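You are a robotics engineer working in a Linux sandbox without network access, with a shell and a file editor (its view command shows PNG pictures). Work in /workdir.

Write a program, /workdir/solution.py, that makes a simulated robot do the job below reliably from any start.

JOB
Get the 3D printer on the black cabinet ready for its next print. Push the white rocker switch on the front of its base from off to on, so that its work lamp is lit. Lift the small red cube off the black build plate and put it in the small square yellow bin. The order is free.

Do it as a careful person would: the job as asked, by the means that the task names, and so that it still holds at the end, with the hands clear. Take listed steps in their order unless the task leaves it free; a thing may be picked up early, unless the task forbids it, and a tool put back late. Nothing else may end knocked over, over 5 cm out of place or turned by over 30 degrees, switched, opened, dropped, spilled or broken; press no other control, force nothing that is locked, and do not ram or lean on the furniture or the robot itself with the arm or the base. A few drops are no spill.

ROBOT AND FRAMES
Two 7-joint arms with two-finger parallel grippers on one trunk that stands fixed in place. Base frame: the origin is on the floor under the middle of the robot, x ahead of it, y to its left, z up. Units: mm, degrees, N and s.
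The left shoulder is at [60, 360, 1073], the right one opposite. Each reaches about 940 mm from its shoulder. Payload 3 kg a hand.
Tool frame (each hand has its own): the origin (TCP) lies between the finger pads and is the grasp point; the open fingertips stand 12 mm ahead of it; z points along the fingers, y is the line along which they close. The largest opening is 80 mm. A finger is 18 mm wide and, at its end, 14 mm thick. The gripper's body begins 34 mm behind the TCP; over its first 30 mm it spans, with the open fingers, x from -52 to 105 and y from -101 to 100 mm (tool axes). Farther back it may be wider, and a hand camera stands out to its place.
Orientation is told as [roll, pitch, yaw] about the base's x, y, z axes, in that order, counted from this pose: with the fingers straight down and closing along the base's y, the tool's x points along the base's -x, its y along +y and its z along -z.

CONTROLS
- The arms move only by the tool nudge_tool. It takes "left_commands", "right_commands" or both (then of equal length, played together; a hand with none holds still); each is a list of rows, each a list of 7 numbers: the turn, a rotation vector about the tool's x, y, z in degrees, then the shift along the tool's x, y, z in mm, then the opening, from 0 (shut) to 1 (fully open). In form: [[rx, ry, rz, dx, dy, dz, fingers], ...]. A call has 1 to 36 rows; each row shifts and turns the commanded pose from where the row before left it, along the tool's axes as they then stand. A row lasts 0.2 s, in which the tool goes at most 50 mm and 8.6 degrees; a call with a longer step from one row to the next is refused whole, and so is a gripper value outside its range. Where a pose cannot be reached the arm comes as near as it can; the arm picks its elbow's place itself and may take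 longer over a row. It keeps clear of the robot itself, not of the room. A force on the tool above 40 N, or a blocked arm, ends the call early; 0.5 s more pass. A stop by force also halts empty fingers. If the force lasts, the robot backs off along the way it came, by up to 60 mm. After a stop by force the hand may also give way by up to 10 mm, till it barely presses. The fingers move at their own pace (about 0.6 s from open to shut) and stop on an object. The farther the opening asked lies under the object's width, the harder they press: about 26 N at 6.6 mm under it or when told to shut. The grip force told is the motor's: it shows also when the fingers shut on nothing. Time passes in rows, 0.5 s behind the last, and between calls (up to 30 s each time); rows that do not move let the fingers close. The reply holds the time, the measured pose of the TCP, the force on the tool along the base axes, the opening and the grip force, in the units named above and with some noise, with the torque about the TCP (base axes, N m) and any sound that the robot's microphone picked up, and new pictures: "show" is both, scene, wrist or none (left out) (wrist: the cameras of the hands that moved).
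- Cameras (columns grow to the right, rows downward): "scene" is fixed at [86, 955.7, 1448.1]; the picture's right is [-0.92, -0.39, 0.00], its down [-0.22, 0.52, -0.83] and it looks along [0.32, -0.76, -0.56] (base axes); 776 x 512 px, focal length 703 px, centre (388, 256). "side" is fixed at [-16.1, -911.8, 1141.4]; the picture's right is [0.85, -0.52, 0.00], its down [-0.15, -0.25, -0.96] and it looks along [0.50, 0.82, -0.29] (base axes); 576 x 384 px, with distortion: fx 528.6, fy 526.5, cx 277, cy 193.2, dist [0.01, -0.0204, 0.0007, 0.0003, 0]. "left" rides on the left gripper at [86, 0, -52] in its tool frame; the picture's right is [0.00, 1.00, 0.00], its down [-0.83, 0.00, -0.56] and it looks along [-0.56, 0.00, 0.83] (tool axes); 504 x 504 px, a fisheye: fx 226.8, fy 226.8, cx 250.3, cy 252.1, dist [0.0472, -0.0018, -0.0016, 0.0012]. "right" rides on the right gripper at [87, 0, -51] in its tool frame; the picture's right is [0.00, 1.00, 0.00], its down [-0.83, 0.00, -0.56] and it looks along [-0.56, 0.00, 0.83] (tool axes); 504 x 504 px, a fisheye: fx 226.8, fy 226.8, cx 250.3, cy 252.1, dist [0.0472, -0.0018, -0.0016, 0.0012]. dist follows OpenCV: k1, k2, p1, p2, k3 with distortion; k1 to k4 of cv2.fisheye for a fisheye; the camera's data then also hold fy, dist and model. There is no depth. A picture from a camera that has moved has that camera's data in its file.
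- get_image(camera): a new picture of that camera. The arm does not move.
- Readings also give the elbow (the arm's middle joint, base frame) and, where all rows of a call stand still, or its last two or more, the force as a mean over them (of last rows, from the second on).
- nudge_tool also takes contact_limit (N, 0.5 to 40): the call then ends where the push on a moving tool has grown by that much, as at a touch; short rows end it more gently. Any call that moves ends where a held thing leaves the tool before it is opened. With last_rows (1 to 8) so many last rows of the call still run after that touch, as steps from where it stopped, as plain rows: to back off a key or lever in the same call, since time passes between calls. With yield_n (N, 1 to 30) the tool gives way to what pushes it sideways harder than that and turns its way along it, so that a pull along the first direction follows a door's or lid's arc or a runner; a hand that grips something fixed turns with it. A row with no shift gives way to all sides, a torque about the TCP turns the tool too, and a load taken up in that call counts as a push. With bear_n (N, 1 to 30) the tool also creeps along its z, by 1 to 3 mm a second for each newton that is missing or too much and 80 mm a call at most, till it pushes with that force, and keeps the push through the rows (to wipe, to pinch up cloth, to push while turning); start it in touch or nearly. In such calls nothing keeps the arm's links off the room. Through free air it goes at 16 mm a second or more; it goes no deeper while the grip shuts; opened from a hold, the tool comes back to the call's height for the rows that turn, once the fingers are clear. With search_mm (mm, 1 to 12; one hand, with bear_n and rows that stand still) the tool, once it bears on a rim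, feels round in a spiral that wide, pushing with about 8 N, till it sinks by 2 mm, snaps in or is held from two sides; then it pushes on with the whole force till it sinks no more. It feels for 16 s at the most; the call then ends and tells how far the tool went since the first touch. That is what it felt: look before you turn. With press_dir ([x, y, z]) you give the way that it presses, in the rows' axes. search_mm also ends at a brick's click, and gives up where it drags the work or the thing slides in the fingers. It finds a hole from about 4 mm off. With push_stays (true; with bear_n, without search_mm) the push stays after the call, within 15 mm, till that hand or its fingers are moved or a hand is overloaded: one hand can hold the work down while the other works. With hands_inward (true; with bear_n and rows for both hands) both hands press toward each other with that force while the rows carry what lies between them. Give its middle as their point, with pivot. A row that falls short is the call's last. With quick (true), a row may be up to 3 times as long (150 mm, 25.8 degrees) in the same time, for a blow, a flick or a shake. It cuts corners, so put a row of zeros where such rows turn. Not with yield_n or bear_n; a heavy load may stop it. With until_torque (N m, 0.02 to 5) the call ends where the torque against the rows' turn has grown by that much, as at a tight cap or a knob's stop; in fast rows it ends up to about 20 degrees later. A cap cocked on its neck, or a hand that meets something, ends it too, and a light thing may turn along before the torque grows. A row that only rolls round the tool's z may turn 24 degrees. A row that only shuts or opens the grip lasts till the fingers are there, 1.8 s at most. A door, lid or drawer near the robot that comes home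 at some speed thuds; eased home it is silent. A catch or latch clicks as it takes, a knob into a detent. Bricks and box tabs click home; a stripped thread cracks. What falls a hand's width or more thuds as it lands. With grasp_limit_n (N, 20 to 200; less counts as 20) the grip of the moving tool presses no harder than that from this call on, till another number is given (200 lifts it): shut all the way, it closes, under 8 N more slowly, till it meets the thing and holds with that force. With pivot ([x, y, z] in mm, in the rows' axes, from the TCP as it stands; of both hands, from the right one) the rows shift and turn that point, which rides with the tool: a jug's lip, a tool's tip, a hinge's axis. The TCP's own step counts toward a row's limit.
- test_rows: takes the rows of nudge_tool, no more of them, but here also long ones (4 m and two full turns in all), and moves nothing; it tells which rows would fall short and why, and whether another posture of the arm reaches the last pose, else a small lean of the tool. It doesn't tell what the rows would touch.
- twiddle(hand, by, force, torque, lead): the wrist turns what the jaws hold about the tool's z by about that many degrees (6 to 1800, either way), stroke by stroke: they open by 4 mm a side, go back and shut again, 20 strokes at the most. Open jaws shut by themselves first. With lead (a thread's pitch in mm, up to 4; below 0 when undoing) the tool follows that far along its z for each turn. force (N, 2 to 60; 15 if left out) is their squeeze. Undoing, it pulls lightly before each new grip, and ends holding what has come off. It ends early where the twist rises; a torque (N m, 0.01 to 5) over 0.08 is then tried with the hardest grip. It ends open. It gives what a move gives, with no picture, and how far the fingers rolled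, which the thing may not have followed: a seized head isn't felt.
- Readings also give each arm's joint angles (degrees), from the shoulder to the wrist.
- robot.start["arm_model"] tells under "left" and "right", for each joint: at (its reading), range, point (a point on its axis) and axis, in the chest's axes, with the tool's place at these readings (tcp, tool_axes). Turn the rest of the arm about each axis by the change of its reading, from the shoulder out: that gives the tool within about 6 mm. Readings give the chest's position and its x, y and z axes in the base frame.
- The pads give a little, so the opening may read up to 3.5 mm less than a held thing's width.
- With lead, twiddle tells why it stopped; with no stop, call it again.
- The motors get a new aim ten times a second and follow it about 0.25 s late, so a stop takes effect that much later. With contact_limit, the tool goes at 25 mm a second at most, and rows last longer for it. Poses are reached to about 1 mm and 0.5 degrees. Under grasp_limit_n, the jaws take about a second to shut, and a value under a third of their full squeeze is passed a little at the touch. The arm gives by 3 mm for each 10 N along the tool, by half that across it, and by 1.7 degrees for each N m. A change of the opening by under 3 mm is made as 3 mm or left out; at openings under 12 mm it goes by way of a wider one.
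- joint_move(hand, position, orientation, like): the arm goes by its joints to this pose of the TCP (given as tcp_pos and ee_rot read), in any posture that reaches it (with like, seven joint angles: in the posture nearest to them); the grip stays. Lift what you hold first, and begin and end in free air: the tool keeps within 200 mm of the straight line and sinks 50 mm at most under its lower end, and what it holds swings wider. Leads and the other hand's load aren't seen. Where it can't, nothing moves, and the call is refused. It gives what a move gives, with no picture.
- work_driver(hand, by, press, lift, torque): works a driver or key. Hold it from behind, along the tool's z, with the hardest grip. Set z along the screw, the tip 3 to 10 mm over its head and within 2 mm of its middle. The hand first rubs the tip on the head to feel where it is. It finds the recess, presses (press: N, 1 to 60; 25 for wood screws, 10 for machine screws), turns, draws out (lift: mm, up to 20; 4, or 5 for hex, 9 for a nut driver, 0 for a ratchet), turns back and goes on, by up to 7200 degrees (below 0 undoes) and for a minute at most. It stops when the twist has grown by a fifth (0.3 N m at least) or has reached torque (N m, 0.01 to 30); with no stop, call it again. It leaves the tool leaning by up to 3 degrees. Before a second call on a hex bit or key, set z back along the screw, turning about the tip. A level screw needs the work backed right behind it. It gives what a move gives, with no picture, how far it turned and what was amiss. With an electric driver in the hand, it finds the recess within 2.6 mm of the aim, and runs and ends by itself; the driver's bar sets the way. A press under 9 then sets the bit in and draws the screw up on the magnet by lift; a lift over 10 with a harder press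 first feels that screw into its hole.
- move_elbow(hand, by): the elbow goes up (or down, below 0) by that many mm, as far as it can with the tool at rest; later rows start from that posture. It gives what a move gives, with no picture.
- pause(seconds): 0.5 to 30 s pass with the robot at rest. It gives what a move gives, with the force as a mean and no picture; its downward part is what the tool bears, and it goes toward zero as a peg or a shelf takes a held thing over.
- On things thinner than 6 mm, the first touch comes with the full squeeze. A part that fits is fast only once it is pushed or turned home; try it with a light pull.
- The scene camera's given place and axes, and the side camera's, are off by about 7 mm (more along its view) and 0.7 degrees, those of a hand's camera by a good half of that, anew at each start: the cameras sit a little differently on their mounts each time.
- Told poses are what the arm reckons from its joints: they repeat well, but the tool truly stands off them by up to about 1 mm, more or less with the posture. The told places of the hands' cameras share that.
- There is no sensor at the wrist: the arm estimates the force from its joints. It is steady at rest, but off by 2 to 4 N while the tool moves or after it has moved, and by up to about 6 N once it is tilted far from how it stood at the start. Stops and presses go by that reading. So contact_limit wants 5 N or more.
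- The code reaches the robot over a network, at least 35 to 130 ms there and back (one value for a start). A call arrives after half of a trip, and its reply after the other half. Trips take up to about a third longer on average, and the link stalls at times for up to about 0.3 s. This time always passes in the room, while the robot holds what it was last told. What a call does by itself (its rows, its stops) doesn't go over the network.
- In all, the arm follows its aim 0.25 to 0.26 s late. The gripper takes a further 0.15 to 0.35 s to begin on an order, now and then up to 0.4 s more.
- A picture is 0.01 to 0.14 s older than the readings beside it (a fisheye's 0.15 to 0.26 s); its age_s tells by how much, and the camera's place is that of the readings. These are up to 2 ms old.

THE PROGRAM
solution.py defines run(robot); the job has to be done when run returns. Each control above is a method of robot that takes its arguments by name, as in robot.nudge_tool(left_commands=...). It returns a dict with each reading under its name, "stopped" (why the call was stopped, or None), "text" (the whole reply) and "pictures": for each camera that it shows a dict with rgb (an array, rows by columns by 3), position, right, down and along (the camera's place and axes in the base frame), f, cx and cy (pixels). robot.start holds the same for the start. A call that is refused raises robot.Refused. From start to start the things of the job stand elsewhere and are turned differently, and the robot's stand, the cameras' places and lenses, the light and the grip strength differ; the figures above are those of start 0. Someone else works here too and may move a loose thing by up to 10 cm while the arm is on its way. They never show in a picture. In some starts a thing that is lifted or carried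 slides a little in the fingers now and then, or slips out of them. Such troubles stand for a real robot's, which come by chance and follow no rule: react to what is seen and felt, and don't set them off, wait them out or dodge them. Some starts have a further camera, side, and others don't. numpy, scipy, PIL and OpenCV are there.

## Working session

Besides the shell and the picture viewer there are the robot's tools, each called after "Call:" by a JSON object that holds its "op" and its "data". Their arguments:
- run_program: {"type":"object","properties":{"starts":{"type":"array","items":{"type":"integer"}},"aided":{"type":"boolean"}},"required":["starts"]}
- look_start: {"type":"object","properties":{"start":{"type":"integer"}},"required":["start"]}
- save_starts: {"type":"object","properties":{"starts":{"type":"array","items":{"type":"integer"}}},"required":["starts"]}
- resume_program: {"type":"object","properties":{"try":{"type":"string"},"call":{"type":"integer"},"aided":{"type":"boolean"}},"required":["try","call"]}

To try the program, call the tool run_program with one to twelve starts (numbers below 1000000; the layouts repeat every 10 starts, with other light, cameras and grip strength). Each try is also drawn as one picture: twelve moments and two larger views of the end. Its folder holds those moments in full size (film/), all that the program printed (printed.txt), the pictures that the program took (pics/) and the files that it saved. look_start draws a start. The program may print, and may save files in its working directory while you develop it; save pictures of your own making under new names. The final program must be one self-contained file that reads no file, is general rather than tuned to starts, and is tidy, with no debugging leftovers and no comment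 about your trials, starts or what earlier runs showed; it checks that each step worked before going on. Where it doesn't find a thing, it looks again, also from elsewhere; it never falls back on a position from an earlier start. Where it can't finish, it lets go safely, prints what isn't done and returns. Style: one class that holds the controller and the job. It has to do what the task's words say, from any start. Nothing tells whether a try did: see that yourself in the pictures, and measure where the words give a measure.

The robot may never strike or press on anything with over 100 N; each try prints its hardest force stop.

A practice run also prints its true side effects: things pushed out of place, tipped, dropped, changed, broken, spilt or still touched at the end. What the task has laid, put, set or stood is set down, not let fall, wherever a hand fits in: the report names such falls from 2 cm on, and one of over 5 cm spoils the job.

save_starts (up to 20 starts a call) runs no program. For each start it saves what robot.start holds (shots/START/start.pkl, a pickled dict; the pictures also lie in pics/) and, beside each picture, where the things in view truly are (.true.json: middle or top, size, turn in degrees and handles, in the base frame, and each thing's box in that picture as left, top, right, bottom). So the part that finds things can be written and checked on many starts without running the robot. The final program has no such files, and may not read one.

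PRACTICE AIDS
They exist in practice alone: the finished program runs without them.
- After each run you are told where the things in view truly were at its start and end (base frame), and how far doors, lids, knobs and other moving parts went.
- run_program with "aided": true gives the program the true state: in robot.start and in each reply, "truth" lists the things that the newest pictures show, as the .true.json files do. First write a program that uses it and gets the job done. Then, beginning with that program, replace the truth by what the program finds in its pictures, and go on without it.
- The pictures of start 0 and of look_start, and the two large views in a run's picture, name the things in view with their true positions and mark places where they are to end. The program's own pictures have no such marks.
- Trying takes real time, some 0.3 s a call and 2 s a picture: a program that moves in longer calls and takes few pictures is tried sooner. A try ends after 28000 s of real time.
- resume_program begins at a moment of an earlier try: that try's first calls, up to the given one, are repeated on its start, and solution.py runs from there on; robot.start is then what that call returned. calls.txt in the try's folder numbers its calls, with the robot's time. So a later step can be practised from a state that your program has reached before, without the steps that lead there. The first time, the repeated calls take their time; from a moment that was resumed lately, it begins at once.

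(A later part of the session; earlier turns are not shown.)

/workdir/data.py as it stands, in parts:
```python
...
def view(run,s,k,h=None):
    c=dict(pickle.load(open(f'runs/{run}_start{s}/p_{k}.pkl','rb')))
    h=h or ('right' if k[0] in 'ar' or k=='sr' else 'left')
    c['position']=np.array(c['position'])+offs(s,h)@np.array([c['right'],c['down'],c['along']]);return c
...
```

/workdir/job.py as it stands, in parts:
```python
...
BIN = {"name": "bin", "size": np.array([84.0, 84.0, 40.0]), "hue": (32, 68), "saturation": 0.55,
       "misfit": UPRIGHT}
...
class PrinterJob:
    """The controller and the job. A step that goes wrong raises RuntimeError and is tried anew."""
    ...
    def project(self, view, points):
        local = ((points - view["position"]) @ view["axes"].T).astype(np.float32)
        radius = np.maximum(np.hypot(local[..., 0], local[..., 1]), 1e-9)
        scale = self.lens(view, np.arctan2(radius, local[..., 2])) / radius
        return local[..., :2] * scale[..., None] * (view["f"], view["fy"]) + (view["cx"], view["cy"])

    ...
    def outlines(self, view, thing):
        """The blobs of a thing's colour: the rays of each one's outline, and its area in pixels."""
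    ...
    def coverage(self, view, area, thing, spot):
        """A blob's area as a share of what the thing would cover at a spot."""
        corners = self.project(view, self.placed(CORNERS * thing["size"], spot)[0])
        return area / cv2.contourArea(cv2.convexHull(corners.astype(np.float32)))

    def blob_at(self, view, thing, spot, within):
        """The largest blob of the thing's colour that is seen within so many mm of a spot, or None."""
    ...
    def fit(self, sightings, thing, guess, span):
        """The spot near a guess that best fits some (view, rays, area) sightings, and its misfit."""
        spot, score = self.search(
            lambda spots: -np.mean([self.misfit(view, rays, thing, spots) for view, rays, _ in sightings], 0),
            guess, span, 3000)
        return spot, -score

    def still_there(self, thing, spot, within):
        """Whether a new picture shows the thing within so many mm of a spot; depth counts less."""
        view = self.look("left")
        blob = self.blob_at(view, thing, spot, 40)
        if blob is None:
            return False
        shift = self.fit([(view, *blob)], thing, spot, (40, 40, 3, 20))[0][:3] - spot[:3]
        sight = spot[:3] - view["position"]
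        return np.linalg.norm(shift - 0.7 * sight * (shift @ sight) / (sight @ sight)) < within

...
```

View /workdir/runs/039_start113/film.png

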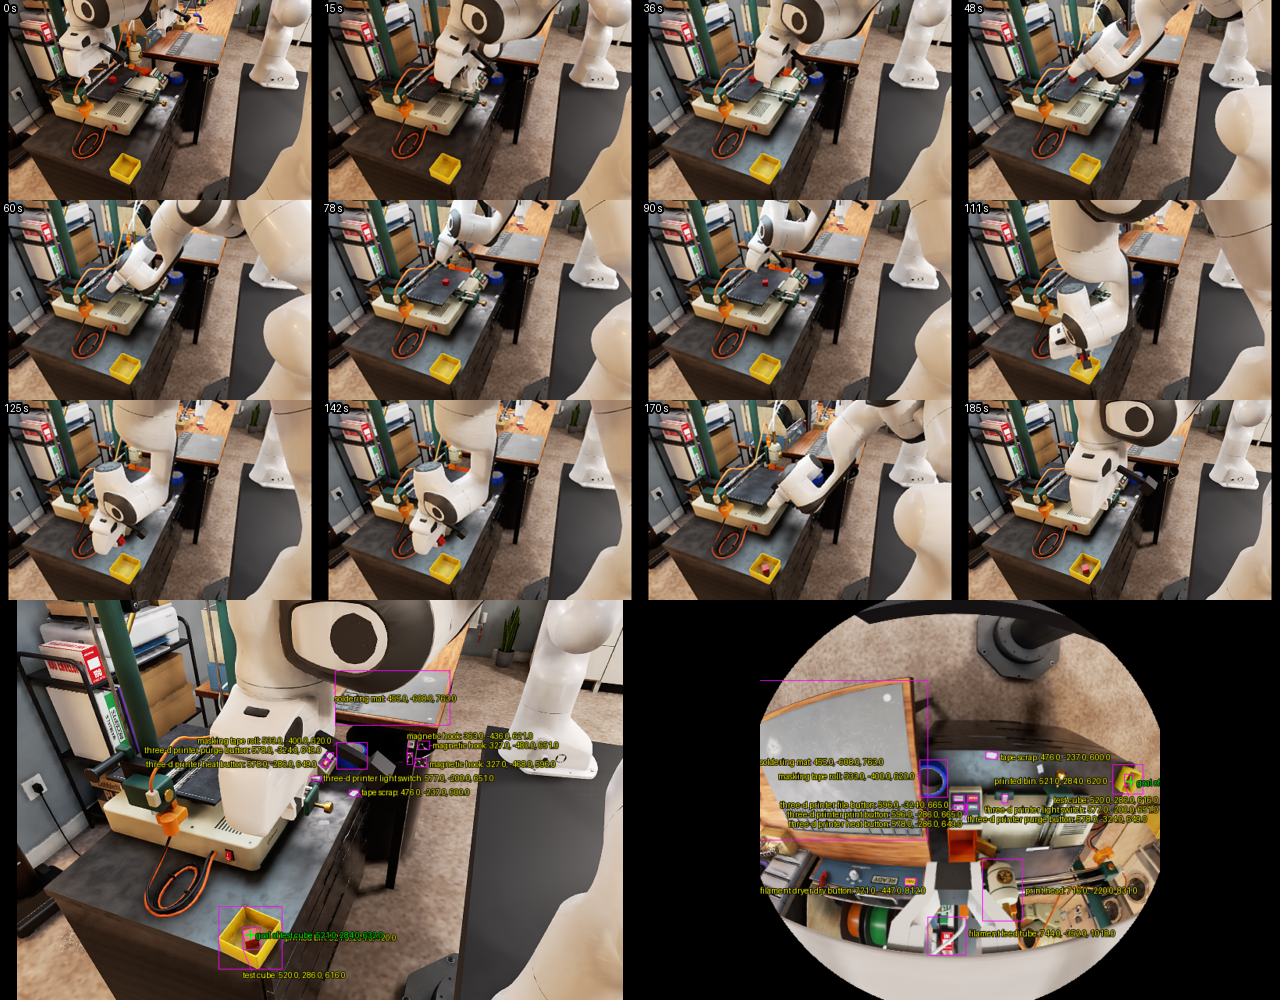

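```bash
cd /workdir && cat > lowchk.py <<'E'
import sys,glob,json,numpy as np,cv2
from PIL import Image
from job import *
np.set_printoptions(precision=1,suppress=True,linewidth=200)
class R: start={}
def load(f):
    v=json.load(open(f[:-4]+'.json')); v['rgb']=np.array(Image.open(f).convert('RGB'))
    v['position']=np.array(v['position'],float); v['axes']=np.array([v['right'],v['down'],v['along']])
    v.setdefault('f',v.get('fx')); return v
BINS=[(523,334,85),(584,305,-18),(578,340,-114),(520,284,-6),(606,263,-10),(622,322,95),(605,234,31),(532,250,-143),(540,230,-121),(574,256,94)]
if __name__=='__main__':
  for d in sorted(glob.glob(sys.argv[1])):
    k=int(d.split('start')[1])%10; spot=np.array([*BINS[k][:2],620,BINS[k][2]],float); out=[]
    for f in sorted(glob.glob(d+'/pics/*_left.png')):
        if json.load(open(f[:-4]+'.json'))['position'][2]>715: continue
        v=load(f); J=PrinterJob(R()); b=J.blob_at(v,BIN,spot,40)
        if b is None: out.append(f[-12:-9]+' none'); continue
        s,m=J.fit([(v,*b)],BIN,spot,(40,40,3,20)); sh=s[:3]-spot[:3]; si=spot[:3]-v['position']
        out.append(f"{f[-12:-9]} d={np.linalg.norm(sh-0.7*si*(sh@si)/(si@si)):.0f} m={m:.1f} cov={J.coverage(v,b[1],BIN,spot):.2f}")
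    print(d[5:],' | '.join(out))
E
python lowchk.py 'runs/03[79]_start*'; python - <<'E'
import sys; sys.path.insert(0,'/workdir')
from lowchk import *
W=Image.new('RGB',(1512,504))
for i,n in enumerate(('110','125','140')):
    v=load(f'/workdir/runs/039_start113/pics/{n}_left.png'); J=PrinterJob(R()); im=v['rgb'].copy()
    for rays,a in J.outlines(v,BIN):
        for p in J.project(v,v['position']+100*rays): cv2.circle(im,tuple(int(x) for x in p),2,(0,0,255),-1)
    W.paste(Image.fromarray(im),(504*i,0))
W.save('/workdir/v3.png')
E
```

```text
037_start100 093 d=2 m=4.1 cov=0.67
037_start101 134 d=2 m=4.3 cov=0.63
037_start102 091 d=2 m=4.1 cov=0.71
037_start103 095 d=1 m=3.9 cov=0.71
037_start104 091 d=4 m=5.6 cov=0.55
037_start105 091 d=3 m=4.2 cov=0.82
037_start106 090 d=5 m=4.5 cov=0.72
037_start107 094 d=3 m=3.8 cov=0.65
037_start108 094 d=2 m=5.1 cov=0.54
037_start109 108 d=5 m=6.6 cov=0.59
039_start110 093 d=3 m=3.6 cov=0.63
039_start111 091 d=4 m=4.8 cov=0.65
039_start112 095 d=5 m=5.4 cov=0.66
039_start113 110 d=1 m=8.5 cov=0.58 | 125 d=2 m=9.6 cov=0.58 | 140 d=2 m=8.5 cov=0.58
039_start114 099 d=4 m=4.6 cov=0.79
039_start115 091 d=1 m=3.7 cov=0.67
039_start116 091 d=3 m=4.7 cov=0.81
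039_start117 093 d=6 m=4.6 cov=0.63
039_start118 094 d=3 m=4.5 cov=0.73
039_start119 094 d=5 m=6.6 cov=0.49
```

View /workdir/v3.png

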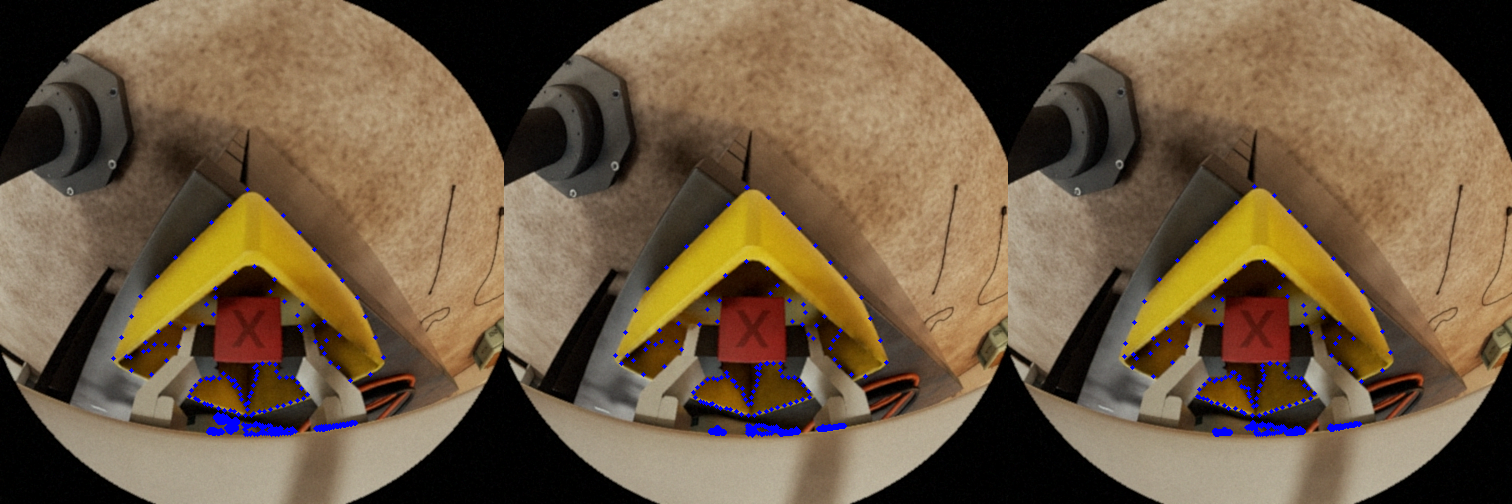

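```bash
cd /workdir && cat > lowchk2.py <<'E'
from lowchk import *
import multiprocessing as mp
def convex(J,v,rays):
    px=J.project(v,v['position']+100*rays).astype(np.float32); hull=cv2.convexHull(px)
    return rays[[cv2.pointPolygonTest(hull,(float(x),float(y)),True)<3 for x,y in px]]
def one(f):
    k=int(f.split('start')[1].split('/')[0])%10; true=np.array([*BINS[k][:2],620,BINS[k][2]],float)
    v=load(f); J=PrinterJob(R()); rng=np.random.default_rng(1); p0=v['position'].copy(); res=[[],[],[],[]]
    for t in range(10):
        v['position']=p0+rng.normal(size=3)*3
        spot=true+rng.normal(size=4)*(1.5,1.5,0.5,1)
        a=rng.uniform(0,6.28); moved=true+(35*np.cos(a),35*np.sin(a),0,0)
        for j,sp in enumerate((spot,moved)):
            b=J.blob_at(v,BIN,sp,40)
            for i in (0,1):
                if b is None: res[2*j+i].append(99); continue
                rays=convex(J,v,b[0]) if i else b[0]
                s,m=J.fit([(v,rays,b[1])],BIN,sp,(40,40,3,20)); sh=s[:3]-sp[:3]; si=sp[:3]-v['position']
                res[2*j+i].append(np.linalg.norm(sh-0.7*si*(sh@si)/(si@si)))
    r=np.array(res)
    return f"{f[5:17]} {f[-12:-9]} unmoved: now max {r[0].max():.0f} fails {(r[0]>22).sum()} | convex max {r[1].max():.0f} fails {(r[1]>22).sum()} || moved35 missed: now {(r[2]<22).sum()} convex {(r[3]<22).sum()}"
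if __name__=='__main__':
    fs=[f for f in sorted(glob.glob('runs/03[79]_start*/pics/*_left.png')) if json.load(open(f[:-4]+'.json'))['position'][2]<715]
    with mp.Pool(2) as P:
        for l in P.imap(one,fs): print(l,flush=True)
E
OMP_NUM_THREADS=1 timeout 550 python lowchk2.py
```

```text
037_start100 093 unmoved: now max 11 fails 0 | convex max 11 fails 0 || moved35 missed: now 3 convex 4
037_start101 134 unmoved: now max 9 fails 0 | convex max 9 fails 0 || moved35 missed: now 3 convex 3
037_start102 091 unmoved: now max 11 fails 0 | convex max 11 fails 0 || moved35 missed: now 4 convex 5
037_start103 095 unmoved: now max 10 fails 0 | convex max 10 fails 0 || moved35 missed: now 3 convex 3
037_start104 091 unmoved: now max 14 fails 0 | convex max 14 fails 0 || moved35 missed: now 3 convex 4
037_start105 091 unmoved: now max 11 fails 0 | convex max 11 fails 0 || moved35 missed: now 5 convex 5
037_start106 090 unmoved: now max 9 fails 0 | convex max 9 fails 0 || moved35 missed: now 4 convex 4
037_start107 094 unmoved: now max 11 fails 0 | convex max 11 fails 0 || moved35 missed: now 3 convex 3
037_start108 094 unmoved: now max 11 fails 0 | convex max 11 fails 0 || moved35 missed: now 3 convex 4
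037_start109 108 unmoved: now max 9 fails 0 | convex max 9 fails 0 || moved35 missed: now 3 convex 4
039_start110 093 unmoved: now max 7 fails 0 | convex max 7 fails 0 || moved35 missed: now 4 convex 4
039_start111 091 unmoved: now max 13 fails 0 | convex max 13 fails 0 || moved35 missed: now 4 convex 4
039_start112 095 unmoved: now max 8 fails 0 | convex max 7 fails 0 || moved35 missed: now 3 convex 3
039_start113 110 unmoved: now max 26 fails 1 | convex max 9 fails 0 || moved35 missed: now 3 convex 3
039_start113 125 unmoved: now max 20 fails 0 | convex max 9 fails 0 || moved35 missed: now 3 convex 3
039_start113 140 unmoved: now max 10 fails 0 | convex max 9 fails 0 || moved35 missed: now 3 convex 3
039_start114 099 unmoved: now max 10 fails 0 | convex max 9 fails 0 || moved35 missed: now 3 convex 3
039_start115 091 unmoved: now max 11 fails 0 | convex max 11 fails 0 || moved35 missed: now 3 convex 3
039_start116 091 unmoved: now max 11 fails 0 | convex max 11 fails 0 || moved35 missed: now 5 convex 5
039_start117 093 unmoved: now max 13 fails 0 | convex max 13 fails 0 || moved35 missed: now 5 convex 5
039_start118 094 unmoved: now max 7 fails 0 | convex max 7 fails 0 || moved35 missed: now 3 convex 3
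039_start119 094 unmoved: now max 10 fails 0 | convex max 10 fails 0 || moved35 missed: now 1 convex 1
```

```bash
cd /workdir && python - <<'E'
s=open('job.py').read()
old='''    def still_there(self, thing, spot, within):
'''
new='''    def without_notches(self, view, rays):
        """An outline without the notches that shadows and the fingers cut into it."""
        pixels = self.project(view, view["position"] + 100 * rays).astype(np.float32)
        hull = cv2.convexHull(pixels)
        return rays[[cv2.pointPolygonTest(hull, pixel, True) < 3 for pixel in pixels.tolist()]]

    def still_there(self, thing, spot, within):
'''
assert s.count(old)==1; s=s.replace(old,new)
old='''        shift = self.fit([(view, *blob)], thing, spot, (40, 40, 3, 20))[0][:3] - spot[:3]
'''
new='''        sighting = (view, self.without_notches(view, blob[0]), blob[1])
        shift = self.fit([sighting], thing, spot, (40, 40, 3, 20))[0][:3] - spot[:3]
'''
assert s.count(old)==1; s=s.replace(old,new)
open('job.py','w').write(s)
E
python - <<'E'
import sys; sys.path.insert(0,'/workdir')
from lowchk import *
for n in ('107','110','125','140'):
    v=load(f'/workdir/runs/039_start113/pics/{n}_left.png'); J=PrinterJob(R()); J.look=lambda h:v
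    print(n,J.still_there(BIN,np.array([520,284,620,-6.]),9 if n=='107' else 22),J.still_there(BIN,np.array([545,309,620,-6.]),9 if n=='107' else 22))
E
cat job.py tail.py > solution.py
```

```text
107 True False
110 True False
125 True False
140 True False
```

Call:
{"op": "run_program", "data": {"starts": [113], "aided": true}}

```text
start 113: the program ran to its end; ended at 165 s after 128 calls; force stops 0; side effects: none; picture: runs/040_start113/film.png
truly, at the start (base frame, mm): three-d printer light switch middle [575.0, -200.0, 651.0], turned to -12.0 degrees (shut -12.0, open 12.0); test cube middle [763.0, -70.0, 747.0], turned -90.0 degrees; printed bin middle [520.0, 284.0, 620.0], turned -6.0 degrees; print head middle [716.0, -220.0, 831.0], slid to -0.0 (shut -14.0, open 280.0); filament feed tube middle [744.0, -352.0, 1018.0]; print head cable middle [727.0, -25.0, 905.0]; filament dryer dry button middle [721.0, -447.0, 812.0], slid to -0.0 (shut 0.0, open 3.0); three-d printer print button middle [596.0, -286.0, 665.0], slid to -0.0 (shut 0.0, open 3.0); printer gantry middle [787.0, 8.0, 814.0], slid to -0.0 (shut -16.0, open 240.0); three-d printer file button middle [596.0, -324.0, 665.0], slid to -0.0 (shut 0.0, open 3.0); three-d printer heat button middle [578.0, -286.0, 649.0], slid to -0.0 (shut 0.0, open 3.0); three-d printer purge button middle [578.0, -324.0, 649.0], slid to -0.0 (shut 0.0, open 3.0); three-d printer power switch middle [650.0, 136.0, 646.0], turned to 12.0 degrees (shut -12.0, open 12.0); black camera lead middle [734.0, 219.0, 642.0]; orange camera lead middle [733.0, 217.0, 634.0]; masking tape roll middle [533.0, -400.0, 620.0], turned 60.0 degrees
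truly, at the end (base frame, mm): three-d printer light switch middle [577.0, -200.0, 651.0], turned to 11.9 degrees (shut -12.0, open 12.0); test cube middle [521.0, 286.0, 616.0], turned -140.0 degrees; printed bin middle [520.0, 284.0, 620.0], turned -6.0 degrees; filament feed tube middle [744.0, -352.0, 1018.0]; soldering mat middle [455.0, -608.0, 763.0], turned -89.0 degrees; print head middle [716.0, -220.0, 831.0], slid to -0.0 (shut -14.0, open 280.0); magnetic hook middle [327.0, -480.0, 651.0], turned -90.0 degrees; three-d printer file button middle [596.0, -324.0, 665.0], slid to -0.0 (shut 0.0, open 3.0); filament dryer dry button middle [721.0, -447.0, 812.0], slid to -0.0 (shut 0.0, open 3.0); three-d printer print button middle [596.0, -286.0, 665.0], slid to -0.0 (shut 0.0, open 3.0); three-d printer purge button middle [578.0, -324.0, 649.0], slid to -0.0 (shut 0.0, open 3.0); three-d printer heat button middle [578.0, -286.0, 649.0], slid to -0.0 (shut 0.0, open 3.0); magnetic hook middle [363.0, -436.0, 621.0], turned -180.0 degrees; masking tape roll middle [533.0, -400.0, 620.0], turned 60.0 degrees; tape scrap middle [476.0, -237.0, 600.0], turned -15.0 degrees; three-d printer belt knob middle [491.0, -66.0, 672.0], turned to 135.0 degrees (shut 0.0, open 270.0)
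truly, parts that move: three-d printer light switch turns from -12 (shut) to 12 (open) degrees: -12 at the start, -12 to 11.9 on the way, 11.9 at the end; print head slides from -14 (shut) to 280 (open) mm: -0 at the start, -0 to -0 on the way, -0 at the end; filament dryer dry button slides from 0 (shut) to 3 (open) mm: -0 at the start, -0 to -0 on the way, -0 at the end; three-d printer print button slides from 0 (shut) to 3 (open) mm: -0 at the start, -0 to -0 on the way, -0 at the end; printer gantry slides from -16 (shut) to 240 (open) mm: -0 at the start, -0 to -0 on the way, -0 at the end; three-d printer file button slides from 0 (shut) to 3 (open) mm: -0 at the start, -0 to -0 on the way, -0 at the end; three-d printer heat button slides from 0 (shut) to 3 (open) mm: -0 at the start, -0 to -0 on the way, -0 at the end; three-d printer purge button slides from 0 (shut) to 3 (open) mm: -0 at the start, -0 to -0 on the way, -0 at the end
Done.
```

```bash
cd /workdir && python sm.py 040 | sed 's/press.*yaw//'; grep still_there runs/040_start113/log.txt | cut -c1-120; cp job.py solution.py; cp job.py job_041.py; md5sum solution.py; grep -c "LOG\|truth\|open(" solution.py; tail -3 solution.py
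```

```text
040_start113  -0.22 | cube[763.7, -69.8, 747.6] | bed 74.2 | cube[675.4, -165.2, 747.6] | bed 147.0 | cube[602.6, -165.7, 747.6] | grasp R20/-1 False | firm=True | lower R10/-50 dz=2 gap 24.5 | cube[523.8, 282.6, 612.2] | stop True [113.8, 85.0, 129.7] | home -> True bed 0.0
[105] still_there['cube', [25.2, -94.9, 146.9, -0.8], 9] -> True
[123] still_there['bin', [-59.2, 355.0, 20.0, -5.5], 9] -> True
[128] still_there['bin', [-59.2, 355.0, 20.0, -5.5], 22] -> True
dd5fd99e37a36d77469136e863c01edb  solution.py
0

def run(robot):
    PrinterJob(robot).run()
```

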